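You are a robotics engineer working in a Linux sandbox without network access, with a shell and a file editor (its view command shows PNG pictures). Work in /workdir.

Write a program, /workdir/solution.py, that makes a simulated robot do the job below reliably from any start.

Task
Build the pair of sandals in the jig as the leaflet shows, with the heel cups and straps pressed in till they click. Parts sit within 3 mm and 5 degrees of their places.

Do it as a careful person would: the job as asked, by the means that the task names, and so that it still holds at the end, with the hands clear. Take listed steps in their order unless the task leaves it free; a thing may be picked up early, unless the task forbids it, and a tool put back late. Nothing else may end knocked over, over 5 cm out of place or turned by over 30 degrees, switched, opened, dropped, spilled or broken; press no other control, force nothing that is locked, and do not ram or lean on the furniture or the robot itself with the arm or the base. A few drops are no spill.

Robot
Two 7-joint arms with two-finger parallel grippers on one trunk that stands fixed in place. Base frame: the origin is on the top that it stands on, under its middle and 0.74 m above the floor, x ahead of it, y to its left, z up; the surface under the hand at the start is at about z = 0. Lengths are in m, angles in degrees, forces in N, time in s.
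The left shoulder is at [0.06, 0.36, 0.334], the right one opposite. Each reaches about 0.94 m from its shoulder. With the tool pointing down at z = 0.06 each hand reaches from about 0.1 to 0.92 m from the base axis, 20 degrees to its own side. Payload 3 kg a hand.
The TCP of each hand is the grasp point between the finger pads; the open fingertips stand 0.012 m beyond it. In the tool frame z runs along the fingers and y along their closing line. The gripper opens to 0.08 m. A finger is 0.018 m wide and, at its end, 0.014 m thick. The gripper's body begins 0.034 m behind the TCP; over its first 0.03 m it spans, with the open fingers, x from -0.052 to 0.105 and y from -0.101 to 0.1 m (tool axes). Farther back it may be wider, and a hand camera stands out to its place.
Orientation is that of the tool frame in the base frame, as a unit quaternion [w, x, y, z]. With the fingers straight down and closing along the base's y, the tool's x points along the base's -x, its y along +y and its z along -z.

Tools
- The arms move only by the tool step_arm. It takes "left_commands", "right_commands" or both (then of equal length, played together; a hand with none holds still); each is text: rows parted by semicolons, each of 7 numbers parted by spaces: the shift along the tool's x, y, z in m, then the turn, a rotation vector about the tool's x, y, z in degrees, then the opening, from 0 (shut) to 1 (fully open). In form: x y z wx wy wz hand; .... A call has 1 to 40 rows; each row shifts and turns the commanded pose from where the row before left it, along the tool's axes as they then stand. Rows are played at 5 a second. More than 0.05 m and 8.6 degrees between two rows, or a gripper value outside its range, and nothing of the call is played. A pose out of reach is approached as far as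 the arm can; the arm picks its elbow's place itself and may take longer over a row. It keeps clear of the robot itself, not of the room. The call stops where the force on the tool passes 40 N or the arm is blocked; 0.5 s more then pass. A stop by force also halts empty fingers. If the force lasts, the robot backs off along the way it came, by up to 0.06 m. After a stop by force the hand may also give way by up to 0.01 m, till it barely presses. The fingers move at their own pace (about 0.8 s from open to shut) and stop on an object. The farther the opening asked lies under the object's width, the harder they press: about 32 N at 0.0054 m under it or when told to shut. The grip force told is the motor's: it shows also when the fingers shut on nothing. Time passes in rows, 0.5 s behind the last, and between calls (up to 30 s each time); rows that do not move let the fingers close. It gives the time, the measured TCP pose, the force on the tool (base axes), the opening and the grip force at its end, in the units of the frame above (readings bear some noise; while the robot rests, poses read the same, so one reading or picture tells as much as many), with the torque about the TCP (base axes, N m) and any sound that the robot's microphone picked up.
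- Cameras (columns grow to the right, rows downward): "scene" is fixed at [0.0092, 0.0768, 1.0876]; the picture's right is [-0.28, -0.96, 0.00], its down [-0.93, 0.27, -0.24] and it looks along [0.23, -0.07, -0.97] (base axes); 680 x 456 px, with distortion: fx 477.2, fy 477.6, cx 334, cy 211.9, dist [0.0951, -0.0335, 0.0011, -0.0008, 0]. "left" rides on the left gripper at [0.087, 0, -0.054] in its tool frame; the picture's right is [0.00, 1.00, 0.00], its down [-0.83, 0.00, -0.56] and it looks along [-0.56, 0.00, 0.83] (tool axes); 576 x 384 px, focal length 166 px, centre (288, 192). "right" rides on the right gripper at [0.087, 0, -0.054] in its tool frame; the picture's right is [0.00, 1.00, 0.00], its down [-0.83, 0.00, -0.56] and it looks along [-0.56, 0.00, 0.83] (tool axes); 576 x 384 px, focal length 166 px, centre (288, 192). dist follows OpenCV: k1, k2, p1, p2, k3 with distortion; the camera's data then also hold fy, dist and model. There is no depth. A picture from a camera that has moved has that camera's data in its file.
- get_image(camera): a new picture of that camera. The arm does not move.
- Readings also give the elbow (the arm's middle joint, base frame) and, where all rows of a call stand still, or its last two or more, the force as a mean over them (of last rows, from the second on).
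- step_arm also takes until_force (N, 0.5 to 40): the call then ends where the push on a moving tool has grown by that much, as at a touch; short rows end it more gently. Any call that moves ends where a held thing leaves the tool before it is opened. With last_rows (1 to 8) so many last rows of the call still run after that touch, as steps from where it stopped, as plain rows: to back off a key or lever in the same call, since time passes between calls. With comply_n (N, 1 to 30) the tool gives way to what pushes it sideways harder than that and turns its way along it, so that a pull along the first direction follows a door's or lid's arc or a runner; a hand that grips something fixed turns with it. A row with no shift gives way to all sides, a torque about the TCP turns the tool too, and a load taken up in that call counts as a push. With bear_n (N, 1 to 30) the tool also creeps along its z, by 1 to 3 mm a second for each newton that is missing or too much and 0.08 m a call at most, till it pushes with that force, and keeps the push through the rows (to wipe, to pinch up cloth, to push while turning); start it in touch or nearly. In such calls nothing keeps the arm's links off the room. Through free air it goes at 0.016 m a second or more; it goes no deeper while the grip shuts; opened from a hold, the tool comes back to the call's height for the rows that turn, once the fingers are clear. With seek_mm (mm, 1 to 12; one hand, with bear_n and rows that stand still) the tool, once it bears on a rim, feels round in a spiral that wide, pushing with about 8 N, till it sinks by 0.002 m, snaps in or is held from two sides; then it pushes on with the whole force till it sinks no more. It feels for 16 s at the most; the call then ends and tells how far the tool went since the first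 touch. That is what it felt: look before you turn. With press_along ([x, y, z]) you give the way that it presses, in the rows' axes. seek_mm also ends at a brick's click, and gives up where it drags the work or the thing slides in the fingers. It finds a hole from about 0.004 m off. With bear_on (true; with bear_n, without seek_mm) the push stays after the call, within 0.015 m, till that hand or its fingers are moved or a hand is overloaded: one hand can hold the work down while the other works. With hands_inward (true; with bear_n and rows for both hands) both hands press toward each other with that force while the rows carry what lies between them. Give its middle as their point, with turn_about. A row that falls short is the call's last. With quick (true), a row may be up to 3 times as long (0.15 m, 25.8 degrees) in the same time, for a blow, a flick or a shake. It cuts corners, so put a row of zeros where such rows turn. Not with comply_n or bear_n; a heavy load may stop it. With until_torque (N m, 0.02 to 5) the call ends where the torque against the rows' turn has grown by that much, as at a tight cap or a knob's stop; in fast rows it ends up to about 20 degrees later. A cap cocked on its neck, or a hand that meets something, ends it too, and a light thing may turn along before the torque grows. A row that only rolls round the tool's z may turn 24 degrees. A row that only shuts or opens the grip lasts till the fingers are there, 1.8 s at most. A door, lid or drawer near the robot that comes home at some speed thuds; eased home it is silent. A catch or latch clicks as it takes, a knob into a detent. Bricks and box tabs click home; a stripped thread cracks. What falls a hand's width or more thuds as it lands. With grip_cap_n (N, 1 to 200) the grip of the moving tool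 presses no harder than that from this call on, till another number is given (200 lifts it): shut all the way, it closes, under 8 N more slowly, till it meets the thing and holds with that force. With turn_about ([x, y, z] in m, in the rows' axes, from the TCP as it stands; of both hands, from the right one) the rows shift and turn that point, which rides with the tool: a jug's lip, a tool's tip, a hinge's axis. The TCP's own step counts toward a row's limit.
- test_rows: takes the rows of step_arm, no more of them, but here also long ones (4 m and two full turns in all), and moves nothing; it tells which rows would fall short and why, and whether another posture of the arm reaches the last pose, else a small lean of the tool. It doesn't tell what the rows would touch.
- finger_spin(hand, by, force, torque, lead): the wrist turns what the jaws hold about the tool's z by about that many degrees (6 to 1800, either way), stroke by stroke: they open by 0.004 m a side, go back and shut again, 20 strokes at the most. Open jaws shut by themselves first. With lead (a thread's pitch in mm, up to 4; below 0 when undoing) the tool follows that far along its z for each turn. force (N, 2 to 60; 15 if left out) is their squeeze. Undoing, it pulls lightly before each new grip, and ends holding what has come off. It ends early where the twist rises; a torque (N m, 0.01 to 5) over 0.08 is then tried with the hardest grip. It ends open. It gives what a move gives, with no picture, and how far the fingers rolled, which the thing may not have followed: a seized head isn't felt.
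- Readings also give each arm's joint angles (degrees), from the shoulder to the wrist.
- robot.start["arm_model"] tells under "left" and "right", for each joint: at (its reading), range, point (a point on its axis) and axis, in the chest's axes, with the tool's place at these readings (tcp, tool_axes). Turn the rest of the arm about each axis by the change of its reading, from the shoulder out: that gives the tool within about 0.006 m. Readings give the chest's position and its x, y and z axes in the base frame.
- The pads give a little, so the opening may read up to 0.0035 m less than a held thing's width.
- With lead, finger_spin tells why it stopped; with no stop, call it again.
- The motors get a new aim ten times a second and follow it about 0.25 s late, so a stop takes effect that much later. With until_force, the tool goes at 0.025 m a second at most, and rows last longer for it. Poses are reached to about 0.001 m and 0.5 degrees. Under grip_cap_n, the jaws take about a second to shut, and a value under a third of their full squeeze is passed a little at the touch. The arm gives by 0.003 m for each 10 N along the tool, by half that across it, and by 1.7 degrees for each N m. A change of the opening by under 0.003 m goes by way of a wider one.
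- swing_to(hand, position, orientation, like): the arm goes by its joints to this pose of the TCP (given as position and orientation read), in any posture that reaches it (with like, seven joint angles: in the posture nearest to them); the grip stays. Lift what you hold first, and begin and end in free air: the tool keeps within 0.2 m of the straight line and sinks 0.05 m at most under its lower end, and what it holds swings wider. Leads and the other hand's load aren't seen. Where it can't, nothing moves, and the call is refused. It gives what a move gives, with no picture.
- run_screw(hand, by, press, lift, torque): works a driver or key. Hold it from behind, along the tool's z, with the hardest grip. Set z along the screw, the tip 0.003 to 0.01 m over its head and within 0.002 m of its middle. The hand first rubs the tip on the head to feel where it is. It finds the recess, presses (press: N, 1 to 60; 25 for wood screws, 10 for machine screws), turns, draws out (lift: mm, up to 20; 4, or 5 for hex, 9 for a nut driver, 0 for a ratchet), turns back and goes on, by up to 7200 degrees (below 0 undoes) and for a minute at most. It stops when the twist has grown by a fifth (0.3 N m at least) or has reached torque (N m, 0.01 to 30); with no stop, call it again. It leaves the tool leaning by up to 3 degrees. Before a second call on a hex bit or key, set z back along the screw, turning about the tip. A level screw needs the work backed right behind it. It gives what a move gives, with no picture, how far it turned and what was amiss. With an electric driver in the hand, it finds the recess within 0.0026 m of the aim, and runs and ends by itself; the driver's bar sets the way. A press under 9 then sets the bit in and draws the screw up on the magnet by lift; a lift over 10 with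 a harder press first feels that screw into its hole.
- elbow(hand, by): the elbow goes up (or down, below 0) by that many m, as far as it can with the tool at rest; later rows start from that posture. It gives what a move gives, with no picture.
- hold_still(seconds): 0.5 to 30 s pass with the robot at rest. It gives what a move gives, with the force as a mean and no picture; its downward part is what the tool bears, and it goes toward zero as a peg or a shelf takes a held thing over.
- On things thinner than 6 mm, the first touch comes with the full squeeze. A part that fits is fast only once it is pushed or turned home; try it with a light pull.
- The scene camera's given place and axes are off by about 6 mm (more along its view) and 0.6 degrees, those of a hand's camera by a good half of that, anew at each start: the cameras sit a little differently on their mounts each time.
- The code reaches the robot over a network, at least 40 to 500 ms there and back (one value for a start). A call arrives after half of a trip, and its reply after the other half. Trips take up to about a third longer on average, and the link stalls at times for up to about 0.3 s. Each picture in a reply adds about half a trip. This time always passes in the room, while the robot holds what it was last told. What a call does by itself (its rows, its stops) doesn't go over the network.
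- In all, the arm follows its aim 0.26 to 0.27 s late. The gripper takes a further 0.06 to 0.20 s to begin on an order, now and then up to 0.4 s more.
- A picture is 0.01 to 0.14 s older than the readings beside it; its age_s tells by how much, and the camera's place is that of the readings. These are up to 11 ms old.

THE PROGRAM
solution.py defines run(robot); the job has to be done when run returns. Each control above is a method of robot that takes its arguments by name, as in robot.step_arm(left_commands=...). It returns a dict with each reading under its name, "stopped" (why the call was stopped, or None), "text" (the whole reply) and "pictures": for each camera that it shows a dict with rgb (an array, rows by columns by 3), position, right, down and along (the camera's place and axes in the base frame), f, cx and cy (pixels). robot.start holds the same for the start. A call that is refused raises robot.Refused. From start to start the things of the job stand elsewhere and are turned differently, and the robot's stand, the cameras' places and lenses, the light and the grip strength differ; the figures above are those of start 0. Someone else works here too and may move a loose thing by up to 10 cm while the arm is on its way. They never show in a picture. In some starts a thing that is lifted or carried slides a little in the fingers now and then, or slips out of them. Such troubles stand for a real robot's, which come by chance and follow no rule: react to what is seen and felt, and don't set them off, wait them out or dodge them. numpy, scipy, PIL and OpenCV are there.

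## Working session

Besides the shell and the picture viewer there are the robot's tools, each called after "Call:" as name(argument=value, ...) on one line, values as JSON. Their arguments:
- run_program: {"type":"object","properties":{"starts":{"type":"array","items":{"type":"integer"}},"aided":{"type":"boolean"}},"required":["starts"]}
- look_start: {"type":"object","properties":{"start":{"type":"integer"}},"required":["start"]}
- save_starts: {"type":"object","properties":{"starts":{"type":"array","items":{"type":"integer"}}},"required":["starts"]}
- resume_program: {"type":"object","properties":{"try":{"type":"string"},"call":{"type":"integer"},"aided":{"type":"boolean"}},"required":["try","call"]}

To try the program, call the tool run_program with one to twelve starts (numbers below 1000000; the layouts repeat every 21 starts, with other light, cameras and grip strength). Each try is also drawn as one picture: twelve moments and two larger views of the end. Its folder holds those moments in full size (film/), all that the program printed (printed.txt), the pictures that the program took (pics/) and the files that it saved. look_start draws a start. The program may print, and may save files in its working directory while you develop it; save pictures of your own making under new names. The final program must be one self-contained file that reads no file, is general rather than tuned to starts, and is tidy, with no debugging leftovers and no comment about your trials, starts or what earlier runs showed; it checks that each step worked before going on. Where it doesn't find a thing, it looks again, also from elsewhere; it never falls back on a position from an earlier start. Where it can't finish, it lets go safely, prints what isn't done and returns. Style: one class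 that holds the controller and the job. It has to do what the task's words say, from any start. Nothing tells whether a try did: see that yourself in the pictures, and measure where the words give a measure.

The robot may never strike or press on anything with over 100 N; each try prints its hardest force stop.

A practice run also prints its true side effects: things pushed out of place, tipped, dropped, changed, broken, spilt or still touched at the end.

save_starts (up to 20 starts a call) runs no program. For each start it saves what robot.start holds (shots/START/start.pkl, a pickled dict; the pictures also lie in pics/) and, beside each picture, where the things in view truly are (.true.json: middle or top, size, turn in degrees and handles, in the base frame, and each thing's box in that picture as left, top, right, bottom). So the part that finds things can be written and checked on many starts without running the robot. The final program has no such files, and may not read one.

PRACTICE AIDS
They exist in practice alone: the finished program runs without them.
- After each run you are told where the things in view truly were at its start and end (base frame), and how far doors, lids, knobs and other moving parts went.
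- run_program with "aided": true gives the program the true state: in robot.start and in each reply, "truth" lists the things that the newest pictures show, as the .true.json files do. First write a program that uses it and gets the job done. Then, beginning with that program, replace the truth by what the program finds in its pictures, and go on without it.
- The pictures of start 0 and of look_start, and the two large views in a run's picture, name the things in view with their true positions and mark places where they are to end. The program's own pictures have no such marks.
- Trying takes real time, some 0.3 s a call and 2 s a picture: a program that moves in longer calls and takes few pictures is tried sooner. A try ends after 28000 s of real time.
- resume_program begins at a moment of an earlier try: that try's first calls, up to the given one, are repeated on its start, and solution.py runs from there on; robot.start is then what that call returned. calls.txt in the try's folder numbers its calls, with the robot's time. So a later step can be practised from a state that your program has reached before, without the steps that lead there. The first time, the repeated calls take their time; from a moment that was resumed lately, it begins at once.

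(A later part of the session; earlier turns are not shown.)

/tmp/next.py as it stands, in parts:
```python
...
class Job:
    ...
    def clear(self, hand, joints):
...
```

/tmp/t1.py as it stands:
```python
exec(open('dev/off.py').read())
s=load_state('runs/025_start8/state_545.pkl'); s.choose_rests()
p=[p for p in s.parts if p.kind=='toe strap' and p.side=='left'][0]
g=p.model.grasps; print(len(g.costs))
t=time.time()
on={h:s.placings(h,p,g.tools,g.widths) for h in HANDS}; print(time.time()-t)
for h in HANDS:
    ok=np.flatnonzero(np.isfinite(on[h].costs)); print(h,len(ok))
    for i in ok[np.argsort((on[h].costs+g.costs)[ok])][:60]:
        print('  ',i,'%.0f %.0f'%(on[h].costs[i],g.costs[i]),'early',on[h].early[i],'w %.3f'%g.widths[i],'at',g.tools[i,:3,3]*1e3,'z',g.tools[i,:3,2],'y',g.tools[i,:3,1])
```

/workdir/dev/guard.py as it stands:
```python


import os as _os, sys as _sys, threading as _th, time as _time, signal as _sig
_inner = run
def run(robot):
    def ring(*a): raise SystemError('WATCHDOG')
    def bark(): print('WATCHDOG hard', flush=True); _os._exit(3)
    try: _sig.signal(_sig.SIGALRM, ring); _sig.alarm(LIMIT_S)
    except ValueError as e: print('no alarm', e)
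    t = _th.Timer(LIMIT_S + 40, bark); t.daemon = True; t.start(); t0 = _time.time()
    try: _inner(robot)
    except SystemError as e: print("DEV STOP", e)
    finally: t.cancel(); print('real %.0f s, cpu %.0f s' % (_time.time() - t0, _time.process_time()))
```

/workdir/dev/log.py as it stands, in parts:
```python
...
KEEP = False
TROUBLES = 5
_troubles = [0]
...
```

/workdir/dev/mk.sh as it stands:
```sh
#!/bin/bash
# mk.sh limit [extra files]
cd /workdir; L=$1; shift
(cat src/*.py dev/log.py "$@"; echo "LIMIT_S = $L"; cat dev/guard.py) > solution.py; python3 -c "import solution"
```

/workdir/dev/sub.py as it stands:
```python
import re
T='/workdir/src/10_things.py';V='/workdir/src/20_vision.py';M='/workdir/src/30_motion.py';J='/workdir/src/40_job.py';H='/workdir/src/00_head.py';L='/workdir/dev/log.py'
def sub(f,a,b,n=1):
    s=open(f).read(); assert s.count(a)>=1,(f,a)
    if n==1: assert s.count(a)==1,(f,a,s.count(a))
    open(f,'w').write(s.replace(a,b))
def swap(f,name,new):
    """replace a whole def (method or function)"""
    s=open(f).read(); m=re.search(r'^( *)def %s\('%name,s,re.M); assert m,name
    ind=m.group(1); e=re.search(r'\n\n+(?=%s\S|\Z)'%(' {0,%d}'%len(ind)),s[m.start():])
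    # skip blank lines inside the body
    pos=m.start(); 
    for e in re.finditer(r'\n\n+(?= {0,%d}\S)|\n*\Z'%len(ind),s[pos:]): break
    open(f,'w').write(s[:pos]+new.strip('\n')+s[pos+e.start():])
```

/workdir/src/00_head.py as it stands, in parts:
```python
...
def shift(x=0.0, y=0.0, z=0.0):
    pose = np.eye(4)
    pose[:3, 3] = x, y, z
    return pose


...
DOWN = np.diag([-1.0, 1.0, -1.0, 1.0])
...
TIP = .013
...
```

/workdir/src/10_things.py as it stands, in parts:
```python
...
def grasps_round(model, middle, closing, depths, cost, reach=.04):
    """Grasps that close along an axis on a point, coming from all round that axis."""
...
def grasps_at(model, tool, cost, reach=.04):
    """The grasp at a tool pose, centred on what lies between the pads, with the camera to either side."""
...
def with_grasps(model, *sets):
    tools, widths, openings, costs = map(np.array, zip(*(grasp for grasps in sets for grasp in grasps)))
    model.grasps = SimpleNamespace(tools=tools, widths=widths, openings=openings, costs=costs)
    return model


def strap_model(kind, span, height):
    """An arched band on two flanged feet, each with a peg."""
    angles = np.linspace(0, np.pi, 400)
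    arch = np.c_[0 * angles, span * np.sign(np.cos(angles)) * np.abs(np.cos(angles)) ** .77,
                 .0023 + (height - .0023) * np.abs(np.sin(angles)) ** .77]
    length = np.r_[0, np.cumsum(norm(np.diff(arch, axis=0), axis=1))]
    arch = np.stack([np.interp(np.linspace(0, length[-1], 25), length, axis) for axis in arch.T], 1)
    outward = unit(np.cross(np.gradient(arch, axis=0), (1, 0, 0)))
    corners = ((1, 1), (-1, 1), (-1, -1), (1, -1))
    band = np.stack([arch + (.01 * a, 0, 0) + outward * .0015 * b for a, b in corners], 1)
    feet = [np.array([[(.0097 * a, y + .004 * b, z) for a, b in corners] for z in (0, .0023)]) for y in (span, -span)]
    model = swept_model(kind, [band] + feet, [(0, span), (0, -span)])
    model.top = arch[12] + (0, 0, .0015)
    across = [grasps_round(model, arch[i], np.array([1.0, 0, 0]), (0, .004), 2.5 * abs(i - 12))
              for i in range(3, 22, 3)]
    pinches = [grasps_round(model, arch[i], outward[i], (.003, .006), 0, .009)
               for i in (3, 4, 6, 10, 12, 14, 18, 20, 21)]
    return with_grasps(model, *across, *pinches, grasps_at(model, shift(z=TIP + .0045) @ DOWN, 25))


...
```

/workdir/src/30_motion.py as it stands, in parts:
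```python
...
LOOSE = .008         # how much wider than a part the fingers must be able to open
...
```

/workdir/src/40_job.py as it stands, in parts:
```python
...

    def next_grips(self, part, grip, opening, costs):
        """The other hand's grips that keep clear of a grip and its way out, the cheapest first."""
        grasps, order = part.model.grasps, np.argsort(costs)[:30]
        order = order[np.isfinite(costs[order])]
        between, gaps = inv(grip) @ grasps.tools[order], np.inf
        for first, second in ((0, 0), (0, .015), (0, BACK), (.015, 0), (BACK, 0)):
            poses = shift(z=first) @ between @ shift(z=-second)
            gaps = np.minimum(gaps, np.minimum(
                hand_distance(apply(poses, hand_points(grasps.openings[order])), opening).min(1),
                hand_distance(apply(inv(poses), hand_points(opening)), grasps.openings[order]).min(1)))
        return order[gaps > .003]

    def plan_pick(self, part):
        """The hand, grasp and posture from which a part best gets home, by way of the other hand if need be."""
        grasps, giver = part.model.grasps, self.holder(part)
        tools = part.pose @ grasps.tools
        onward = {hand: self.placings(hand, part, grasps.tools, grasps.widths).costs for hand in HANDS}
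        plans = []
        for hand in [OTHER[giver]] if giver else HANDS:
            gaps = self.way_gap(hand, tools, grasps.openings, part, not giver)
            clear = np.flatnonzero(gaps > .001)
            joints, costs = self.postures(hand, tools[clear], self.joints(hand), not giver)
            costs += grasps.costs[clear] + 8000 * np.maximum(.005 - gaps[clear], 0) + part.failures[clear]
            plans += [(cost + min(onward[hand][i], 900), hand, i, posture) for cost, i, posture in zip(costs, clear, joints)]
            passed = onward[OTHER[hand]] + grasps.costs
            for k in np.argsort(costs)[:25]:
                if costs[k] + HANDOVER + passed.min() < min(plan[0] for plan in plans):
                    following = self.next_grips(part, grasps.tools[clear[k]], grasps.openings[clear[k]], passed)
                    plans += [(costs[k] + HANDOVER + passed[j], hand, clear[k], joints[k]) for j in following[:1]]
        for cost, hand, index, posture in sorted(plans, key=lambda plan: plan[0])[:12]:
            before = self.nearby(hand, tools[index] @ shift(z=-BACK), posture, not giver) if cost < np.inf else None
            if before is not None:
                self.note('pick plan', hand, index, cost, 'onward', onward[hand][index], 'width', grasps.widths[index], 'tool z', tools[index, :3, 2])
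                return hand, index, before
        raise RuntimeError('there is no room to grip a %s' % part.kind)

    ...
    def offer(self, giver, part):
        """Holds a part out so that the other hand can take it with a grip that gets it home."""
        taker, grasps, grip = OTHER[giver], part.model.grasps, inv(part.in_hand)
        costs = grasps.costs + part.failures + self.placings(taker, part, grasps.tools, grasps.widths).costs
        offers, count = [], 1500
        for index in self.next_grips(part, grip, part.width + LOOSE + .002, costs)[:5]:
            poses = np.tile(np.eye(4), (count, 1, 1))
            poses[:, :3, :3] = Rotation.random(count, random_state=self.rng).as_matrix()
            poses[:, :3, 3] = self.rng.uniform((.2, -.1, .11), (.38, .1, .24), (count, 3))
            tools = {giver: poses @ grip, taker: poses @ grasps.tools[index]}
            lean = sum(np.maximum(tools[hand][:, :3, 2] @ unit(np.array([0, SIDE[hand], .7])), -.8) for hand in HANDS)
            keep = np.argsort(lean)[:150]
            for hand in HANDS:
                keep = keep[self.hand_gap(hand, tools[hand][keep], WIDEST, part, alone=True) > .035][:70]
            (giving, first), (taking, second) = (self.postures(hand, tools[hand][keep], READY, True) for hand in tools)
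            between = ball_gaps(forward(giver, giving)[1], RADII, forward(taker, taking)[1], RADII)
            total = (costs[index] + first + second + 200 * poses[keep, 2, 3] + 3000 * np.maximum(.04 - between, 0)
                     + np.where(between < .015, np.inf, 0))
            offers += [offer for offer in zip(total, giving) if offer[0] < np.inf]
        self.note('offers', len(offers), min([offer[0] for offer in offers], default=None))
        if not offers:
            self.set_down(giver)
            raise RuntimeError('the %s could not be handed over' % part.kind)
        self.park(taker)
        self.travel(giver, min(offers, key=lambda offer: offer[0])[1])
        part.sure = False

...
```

```bash
cd /workdir; export OMP_NUM_THREADS=1 OPENBLAS_NUM_THREADS=1; cat > /tmp/e.py <<'E'
exec(open('dev/sub.py').read())
sub(T,"""    return with_grasps(model, *across, *pinches, grasps_at(model, shift(z=TIP + .0045) @ DOWN, 25))
""","""    by_the_feet = grasps_round(model, np.array([0, 0, .001]), np.array([0, 1.0, 0]), (.003, .008), 30)
    return with_grasps(model, *across, *pinches, by_the_feet, grasps_at(model, shift(z=TIP + .0045) @ DOWN, 25))
""")
sub(J,"def next_grips(self, part, grip, opening, costs):","def next_grips(self, part, grip, opening, costs, margin):")
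sub(J,"return order[gaps > .003]","return order[gaps > margin]")
sub(J,"for k in np.argsort(costs)[:25]:","for k in np.argsort(costs)[:120]:")
sub(J,"grasps.openings[clear[k]], passed)","grasps.openings[clear[k]], passed, .0055)")
sub(J,"part.width + LOOSE + .002, costs)[:5]","part.width + LOOSE + .002, costs, .003)[:5]")
E
python3 /tmp/e.py; python3 /tmp/t1.py | head -70; cat dev/p3.py dev/p4.py; ls shots/0 shots/0/pics; head -c 1500 shots/0/pics/*scene*.true.json
```

```text
724
2.9479143619537354
left 32
   723 20 25 early 0.0 w 0.065 at [ 0.   0.  17.5] z [ 0.  0. -1.] y [ 0. -1.  0.]
   722 20 25 early 0.0 w 0.065 at [ 0.   0.  17.5] z [ 0.  0. -1.] y [0. 1. 0.]
   676 47 42 early 0.003 w 0.070 at [ 2.59  0.   10.66] z [-0.26  0.   -0.97] y [0. 1. 0.]
   721 47 42 early 0.003 w 0.070 at [-2.59 -0.   10.66] z [ 0.26  0.   -0.97] y [ 0. -1.  0.]
   675 49 42 early 0.003 w 0.070 at [ 0.  0. 11.] z [ 0.  0. -1.] y [ 0. -1.  0.]
   674 49 42 early 0.003 w 0.070 at [ 0.  0. 11.] z [ 0.  0. -1.] y [0. 1. 0.]
   678 52 42 early 0.003 w 0.070 at [5.   0.   9.66] z [-0.5   0.   -0.87] y [0. 1. 0.]
   719 52 42 early 0.003 w 0.070 at [-5.   -0.    9.66] z [ 0.5   0.   -0.87] y [ 0. -1.  0.]
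   627 64 34 early 0.011 w 0.070 at [0. 0. 6.] z [ 0.  0. -1.] y [ 0. -1.  0.]
   626 64 34 early 0.011 w 0.070 at [0. 0. 6.] z [ 0.  0. -1.] y [0. 1. 0.]
   628 71 34 early 0.011 w 0.070 at [1.29 0.   5.83] z [-0.26  0.   -0.97] y [0. 1. 0.]
   673 71 34 early 0.011 w 0.070 at [-1.29  0.    5.83] z [ 0.26  0.   -0.97] y [ 0. -1.  0.]
   348 80 28 early 0.011 w 0.020 at [  0.   -30.97  19.33] z [ 0.    0.26 -0.97] y [1. 0. 0.]
   55 80 28 early 0.011 w 0.020 at [ 0.   30.97 19.33] z [ 0.   -0.26 -0.97] y [-1. -0.  0.]
   346 81 28 early 0.011 w 0.020 at [  0.   -29.41  19.54] z [ 0. -0. -1.] y [1. 0. 0.]
   57 81 28 early 0.011 w 0.020 at [ 0.   29.41 19.54] z [ 0. -0. -1.] y [-1. -0.  0.]
   630 79 34 early 0.011 w 0.070 at [2.5  0.   5.33] z [-0.5   0.   -0.87] y [0. 1. 0.]
   671 79 34 early 0.011 w 0.070 at [-2.5   0.    5.33] z [ 0.5   0.   -0.87] y [ 0. -1.  0.]
   59 85 28 early 0.011 w 0.020 at [ 0.   27.86 19.33] z [ 0.    0.26 -0.97] y [-1. -0. -0.]
   344 85 28 early 0.011 w 0.020 at [  0.   -27.86  19.33] z [ 0.   -0.26 -0.97] y [1. 0. 0.]
   677 75 42 early 0.003 w 0.070 at [ 2.59  0.   10.66] z [-0.26  0.   -0.97] y [ 0. -1. -0.]
   720 75 42 early 0.003 w 0.070 at [-2.59 -0.   10.66] z [ 0.26  0.   -0.97] y [0. 1. 0.]
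   350 91 28 early 0.011 w 0.020 at [  0.   -32.41  18.73] z [ 0.    0.5  -0.87] y [1. 0. 0.]
   53 91 28 early 0.011 w 0.020 at [ 0.   32.41 18.73] z [ 0.   -0.5  -0.87] y [-1. -0.  0.]
   58 100 28 early 0.011 w 0.020 at [ 0.   27.86 19.33] z [ 0.    0.26 -0.97] y [1. 0. 0.]
   345 100 28 early 0.011 w 0.020 at [  0.   -27.86  19.33] z [ 0.   -0.26 -0.97] y [-1. -0.  0.]
   672 99 34 early 0.011 w 0.070 at [-1.29  0.    5.83] z [ 0.26  0.   -0.97] y [0. 1. 0.]
   629 99 34 early 0.011 w 0.070 at [1.29 0.   5.83] z [-0.26  0.   -0.97] y [ 0. -1. -0.]
   56 113 28 early 0.011 w 0.020 at [ 0.   29.41 19.54] z [ 0. -0. -1.] y [1. 0. 0.]
   347 113 28 early 0.011 w 0.020 at [  0.   -29.41  19.54] z [ 0. -0. -1.] y [-1. -0.  0.]
   54 129 28 early 0.011 w 0.020 at [ 0.   30.97 19.33] z [ 0.   -0.26 -0.97] y [1. 0. 0.]
   349 129 28 early 0.011 w 0.020 at [  0.   -30.97  19.33] z [ 0.    0.26 -0.97] y [-1. -0. -0.]
right 32
   722 23 25 early 0.0 w 0.065 at [ 0.   0.  17.5] z [ 0.  0. -1.] y [0. 1. 0.]
   723 23 25 early 0.0 w 0.065 at [ 0.   0.  17.5] z [ 0.  0. -1.] y [ 0. -1.  0.]
   721 50 42 early 0.003 w 0.070 at [-2.59 -0.   10.66] z [ 0.26  0.   -0.97] y [ 0. -1.  0.]
   676 50 42 early 0.003 w 0.070 at [ 2.59  0.   10.66] z [-0.26  0.   -0.97] y [0. 1. 0.]
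   675 52 42 early 0.003 w 0.070 at [ 0.  0. 11.] z [ 0.  0. -1.] y [ 0. -1.  0.]
   674 52 42 early 0.003 w 0.070 at [ 0.  0. 11.] z [ 0.  0. -1.] y [0. 1. 0.]
   678 55 42 early 0.003 w 0.070 at [5.   0.   9.66] z [-0.5   0.   -0.87] y [0. 1. 0.]
   719 55 42 early 0.003 w 0.070 at [-5.   -0.    9.66] z [ 0.5   0.   -0.87] y [ 0. -1.  0.]
   627 67 34 early 0.011 w 0.070 at [0. 0. 6.] z [ 0.  0. -1.] y [ 0. -1.  0.]
   626 67 34 early 0.011 w 0.070 at [0. 0. 6.] z [ 0.  0. -1.] y [0. 1. 0.]
   628 73 34 early 0.011 w 0.070 at [1.29 0.   5.83] z [-0.26  0.   -0.97] y [0. 1. 0.]
   673 73 34 early 0.011 w 0.070 at [-1.29  0.    5.83] z [ 0.26  0.   -0.97] y [ 0. -1.  0.]
   56 81 28 early 0.011 w 0.020 at [ 0.   29.41 19.54] z [ 0. -0. -1.] y [1. 0. 0.]
   347 81 28 early 0.011 w 0.020 at [  0.   -29.41  19.54] z [ 0. -0. -1.] y [-1. -0.  0.]
   54 82 28 early 0.011 w 0.020 at [ 0.   30.97 19.33] z [ 0.   -0.26 -0.97] y [1. 0. 0.]
   349 82 28 early 0.011 w 0.020 at [  0.   -30.97  19.33] z [ 0.    0.26 -0.97] y [-1. -0. -0.]
   345 82 28 early 0.011 w 0.020 at [  0.   -27.86  19.33] z [ 0.   -0.26 -0.97] y [-1. -0.  0.]
   58 82 28 early 0.011 w 0.020 at [ 0.   27.86 19.33] z [ 0.    0.26 -0.97] y [1. 0. 0.]
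   677 74 42 early 0.003 w 0.070 at [ 2.59  0.   10.66] z [-0.26  0.   -0.97] y [ 0. -1. -0.]
   720 74 42 early 0.003 w 0.070 at [-2.59 -0.   10.66] z [ 0.26  0.   -0.97] y [0. 1. 0.]
   630 82 34 early 0.011 w 0.070 at [2.5  0.   5.33] z [-0.5   0.   -0.87] y [0. 1. 0.]
   671 82 34 early 0.011 w 0.070 at [-2.5   0.    5.33] z [ 0.5   0.   -0.87] y [ 0. -1.  0.]
   55 99 28 early 0.011 w 0.020 at [ 0.   30.97 19.33] z [ 0.   -0.26 -0.97] y [-1. -0.  0.]
   348 99 28 early 0.011 w 0.020 at [  0.   -30.97  19.33] z [ 0.    0.26 -0.97] y [1. 0. 0.]
   672 97 34 early 0.011 w 0.070 at [-1.29  0.    5.83] z [ 0.26  0.   -0.97] y [0. 1. 0.]
   629 97 34 early 0.011 w 0.070 at [1.29 0.   5.83] z [-0.26  0.   -0.97] y [ 0. -1. -0.]
   350 105 28 early 0.011 w 0.020 at [  0.   -32.41  18.73] z [ 0.    0.5  -0.87] y [1. 0. 0.]
   53 105 28 early 0.011 w 0.020 at [ 0.   32.41 18.73] z [ 0.   -0.5  -0.87] y [-1. -0.  0.]
   57 123 28 early 0.011 w 0.020 at [ 0.   29.41 19.54] z [ 0. -0. -1.] y [-1. -0.  0.]
   346 123 28 early 0.011 w 0.020 at [  0.   -29.41  19.54] z [ 0. -0. -1.] y [1. 0. 0.]
   59 130 28 early 0.011 w 0.020 at [ 0.   27.86 19.33] z [ 0.    0.26 -0.97] y [-1. -0. -0.]
   344 130 28 early 0.011 w 0.020 at [  0.   -27.86  19.33] z [ 0.   -0.26 -0.97] y [1. 0. 0.]
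def run(robot):
    j = Job(robot); h = 'right'; J = shift(.3672, -.0103, 0); seat = .0405
    def put(name, C, G, Q, w):
        P = C @ G
        j.goto(h, shift(z=.08) @ P); j.move(h, shift(z=.03) @ P, w); j.swing(h, shift(z=.03) @ P)
        j.move(h, P, step=.004, tag=name + ' down'); j.move(h, P, 0, pad=1, tag='grip')
        j.move(h, shift(z=.11) @ P, tag='lift'); j.exact(h, name + '1')
        Q = Q @ G
        j.goto(h, shift(z=.07) @ Q); j.move(h, shift(z=.022) @ Q, step=.01, tag='over'); j.exact(h, name + '2')
        for dx, dy in ((0, 0), (1.5, 0), (0, 1.5), (-1.5, 0), (0, -1.5), (2, 2), (2, -2), (-2, 2), (-2, -2)):
            S = shift(dx / 1e3, dy / 1e3) @ Q
            j.swing(h, shift(z=.022) @ S, str((dx, dy)))
            j.move(h, shift(z=-.003) @ S, step=.002, until_force=5, tag='lower')
            if j.tool(h)[2, 3] < Q[2, 3] + .01: break
            j.move(h, shift(z=.022) @ S, step=.002)
        else: return
        for k in range(10):
            rep = j.move(h, shift(z=-.001) @ j.aim[h], pad=2, tag='push')
            if 'lick' in rep['text']: print(rep['text'][-200:], list(rep))
            if rep['stopped']: break
        j.move(h, shift(z=-.003) @ j.tool(h) @ shift(z=-.003), tag='ease')
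        j.move(h, j.aim[h], w, pad=1, tag='open'); j.move(h, shift(z=.08) @ j.aim[h], tag='up'); j.exact(h, name + '3')
    j.move(h, shift(.25, -.03, .14) @ DOWN)
    put('cup', shift(.169, -.01, .018) @ turn('z', -167), shift(.002, 0, .017) @ turn('z', 180) @ DOWN, J @ shift(-.0655, -.0515, seat), .062)
    put('ins', shift(.189, -.147, .018) @ turn('z', 50), shift(0, 0, .038) @ turn('z', -90) @ DOWN, J @ shift(.0116, -.0557, seat), .036)
def run(robot):
    j = Job(robot)
    for h in HANDS:
        j.state.update(robot.step_arm(**{h + '_commands': '0 0 -.03 0 0 0 1;0 0 -.03 0 0 0 1;.04 0 0 0 0 0 1;.04 0 0 0 0 0 1'}))
    j.travel('left', READY + [-30, 0, 0, 0, 0, 0, 0]); j.travel('right', READY)
    h = 'right'; rng = np.random.default_rng(5); log = []
    def roomgap(J):
        tool, mid = forward(h, J)
        return np.minimum((j.room(mid[:, LINK_OF >= 1]) - RADII[LINK_OF >= 1]).min(1), j.room(apply(tool, hand_points(.08))).min(1))
    import time; t0 = time.time()
    for trial in range(6000):
        if len(log) >= 200 or time.time() - t0 > 240: break
        a = j.joints(h)
        T = shift(rng.uniform(.1, .42), rng.uniform(-.58, .15), rng.uniform(.1, .3)) @ turn('z', rng.uniform(0, 360)) @ turn('y', rng.uniform(0, 1) ** 2 * 90) @ turn('z', rng.uniform(0, 360)) @ DOWN
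        i, J = inverse(h, T)
        if not len(i): continue
        c = j.clear(h, J); ok = (c > -.002) & (np.abs(J - a).max(1) < 130) & (roomgap(J) > .05)
        if not ok.any(): continue
        cost = np.abs(J - a).max(1) * .5 + np.abs(J - READY)[:, :6].max(1) * .5 + rng.uniform(0, 50, len(J)); cost[~ok] = 1e9
        q = J[cost.argmin()]; path = np.linspace(a, q, 30)
        if roomgap(path).min() < min(.045, roomgap(a[None])[0] - .003) or j.clear(h, path[3:]).min() < min(-.002, j.clear(h, a[None])[0] - .002): continue
        P = forward(h, path)[0][:, :3, 3]
        if P[:, 2].min() < min(P[0, 2], P[-1, 2]) - .03: continue
        x, y, z, w = Rotation.from_matrix(T[:3, :3]).as_quat()
        try:
            rep = robot.swing_to(hand=h, position=T[:3, 3].tolist(), orientation=[w, x, y, z], like=q.tolist()); j.state.update(rep)
            log.append((a, q, j.joints(h), rep['stopped'], gap(j.tool(h), T)))
        except robot.Refused as e: log.append((a, q, None, str(e), None))
        pickle.dump(log, open('swings.pkl', 'wb'))
    print(len(log), trial)
shots/0:
pics
start.pkl

shots/0/pics:
000_left.json
000_left.png
000_left.true.json
000_right.json
000_right.png
000_right.true.json
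000_scene.json
000_scene.png
000_scene.true.json
{"time_s": 0.0, "things": [{"name": "left sandal outsole", "centre": [0.412, 0.265, 0.02], "size": [0.185, 0.079, 0.006], "yaw": 0.0, "tilt": 0, "foot_top_z": [0.017, 0.023], "box": [194, 145, 234, 220]}, {"name": "left sandal midsole", "centre": [0.412, 0.07, 0.022], "size": [0.185, 0.079, 0.009], "yaw": 0.0, "tilt": 0, "foot_top_z": [0.017, 0.026], "box": [275, 124, 316, 198]}, {"name": "left sandal footbed", "centre": [0.412, 0.168, 0.02], "size": [0.185, 0.079, 0.005], "yaw": 0.0, "tilt": 0, "foot_top_z": [0.017, 0.022], "box": [235, 135, 275, 209]}, {"name": "heel cushion", "centre": [0.252, 0.045, 0.021], "size": [0.026, 0.026, 0.008], "yaw": -90.0, "tilt": 0, "foot_top_z": [0.017, 0.026], "box": [319, 216, 331, 228]}, {"name": "right sandal outsole", "centre": [0.412, -0.486, 0.02], "size": [0.185, 0.079, 0.006], "yaw": 0.0, "tilt": 0, "foot_top_z": [0.017, 0.023], "box": [496, 65, 544, 137]}, {"name": "right sandal midsole", "centre": [0.412, -0.291, 0.022], "size": [0.185, 0.079, 0.009], "yaw": 0.0, "tilt": 0, "foot_top_z": [0.017, 0.026], "box": [420, 85, 465, 159]}, {"name": "right sandal footbed", "centre": [0.412, -0.388, 0.02], "size": [0.185, 0.079, 0.005], "yaw": 0.0, "tilt": 0, "foot_top_z": [0.017, 0.022], "box": [458, 76, 505, 148]}, {"name": "heel cushion", "centre": [0.252, -0.265, 0.021], "size": [0.026, 0.026, 0.008], "yaw": -90.0, "tilt": 0, "foot_top_z": [0.017, 0.026], "box": [449, 181, 461, 192]}, {"name": "heel cup", "centre": [0.185, 0.177, 0.025]
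```

```bash
cd /workdir; sed -i 's/^TROUBLES = 5/TROUBLES = 9/' dev/log.py; dev/mk.sh 4200
```

```text
(no output)
```

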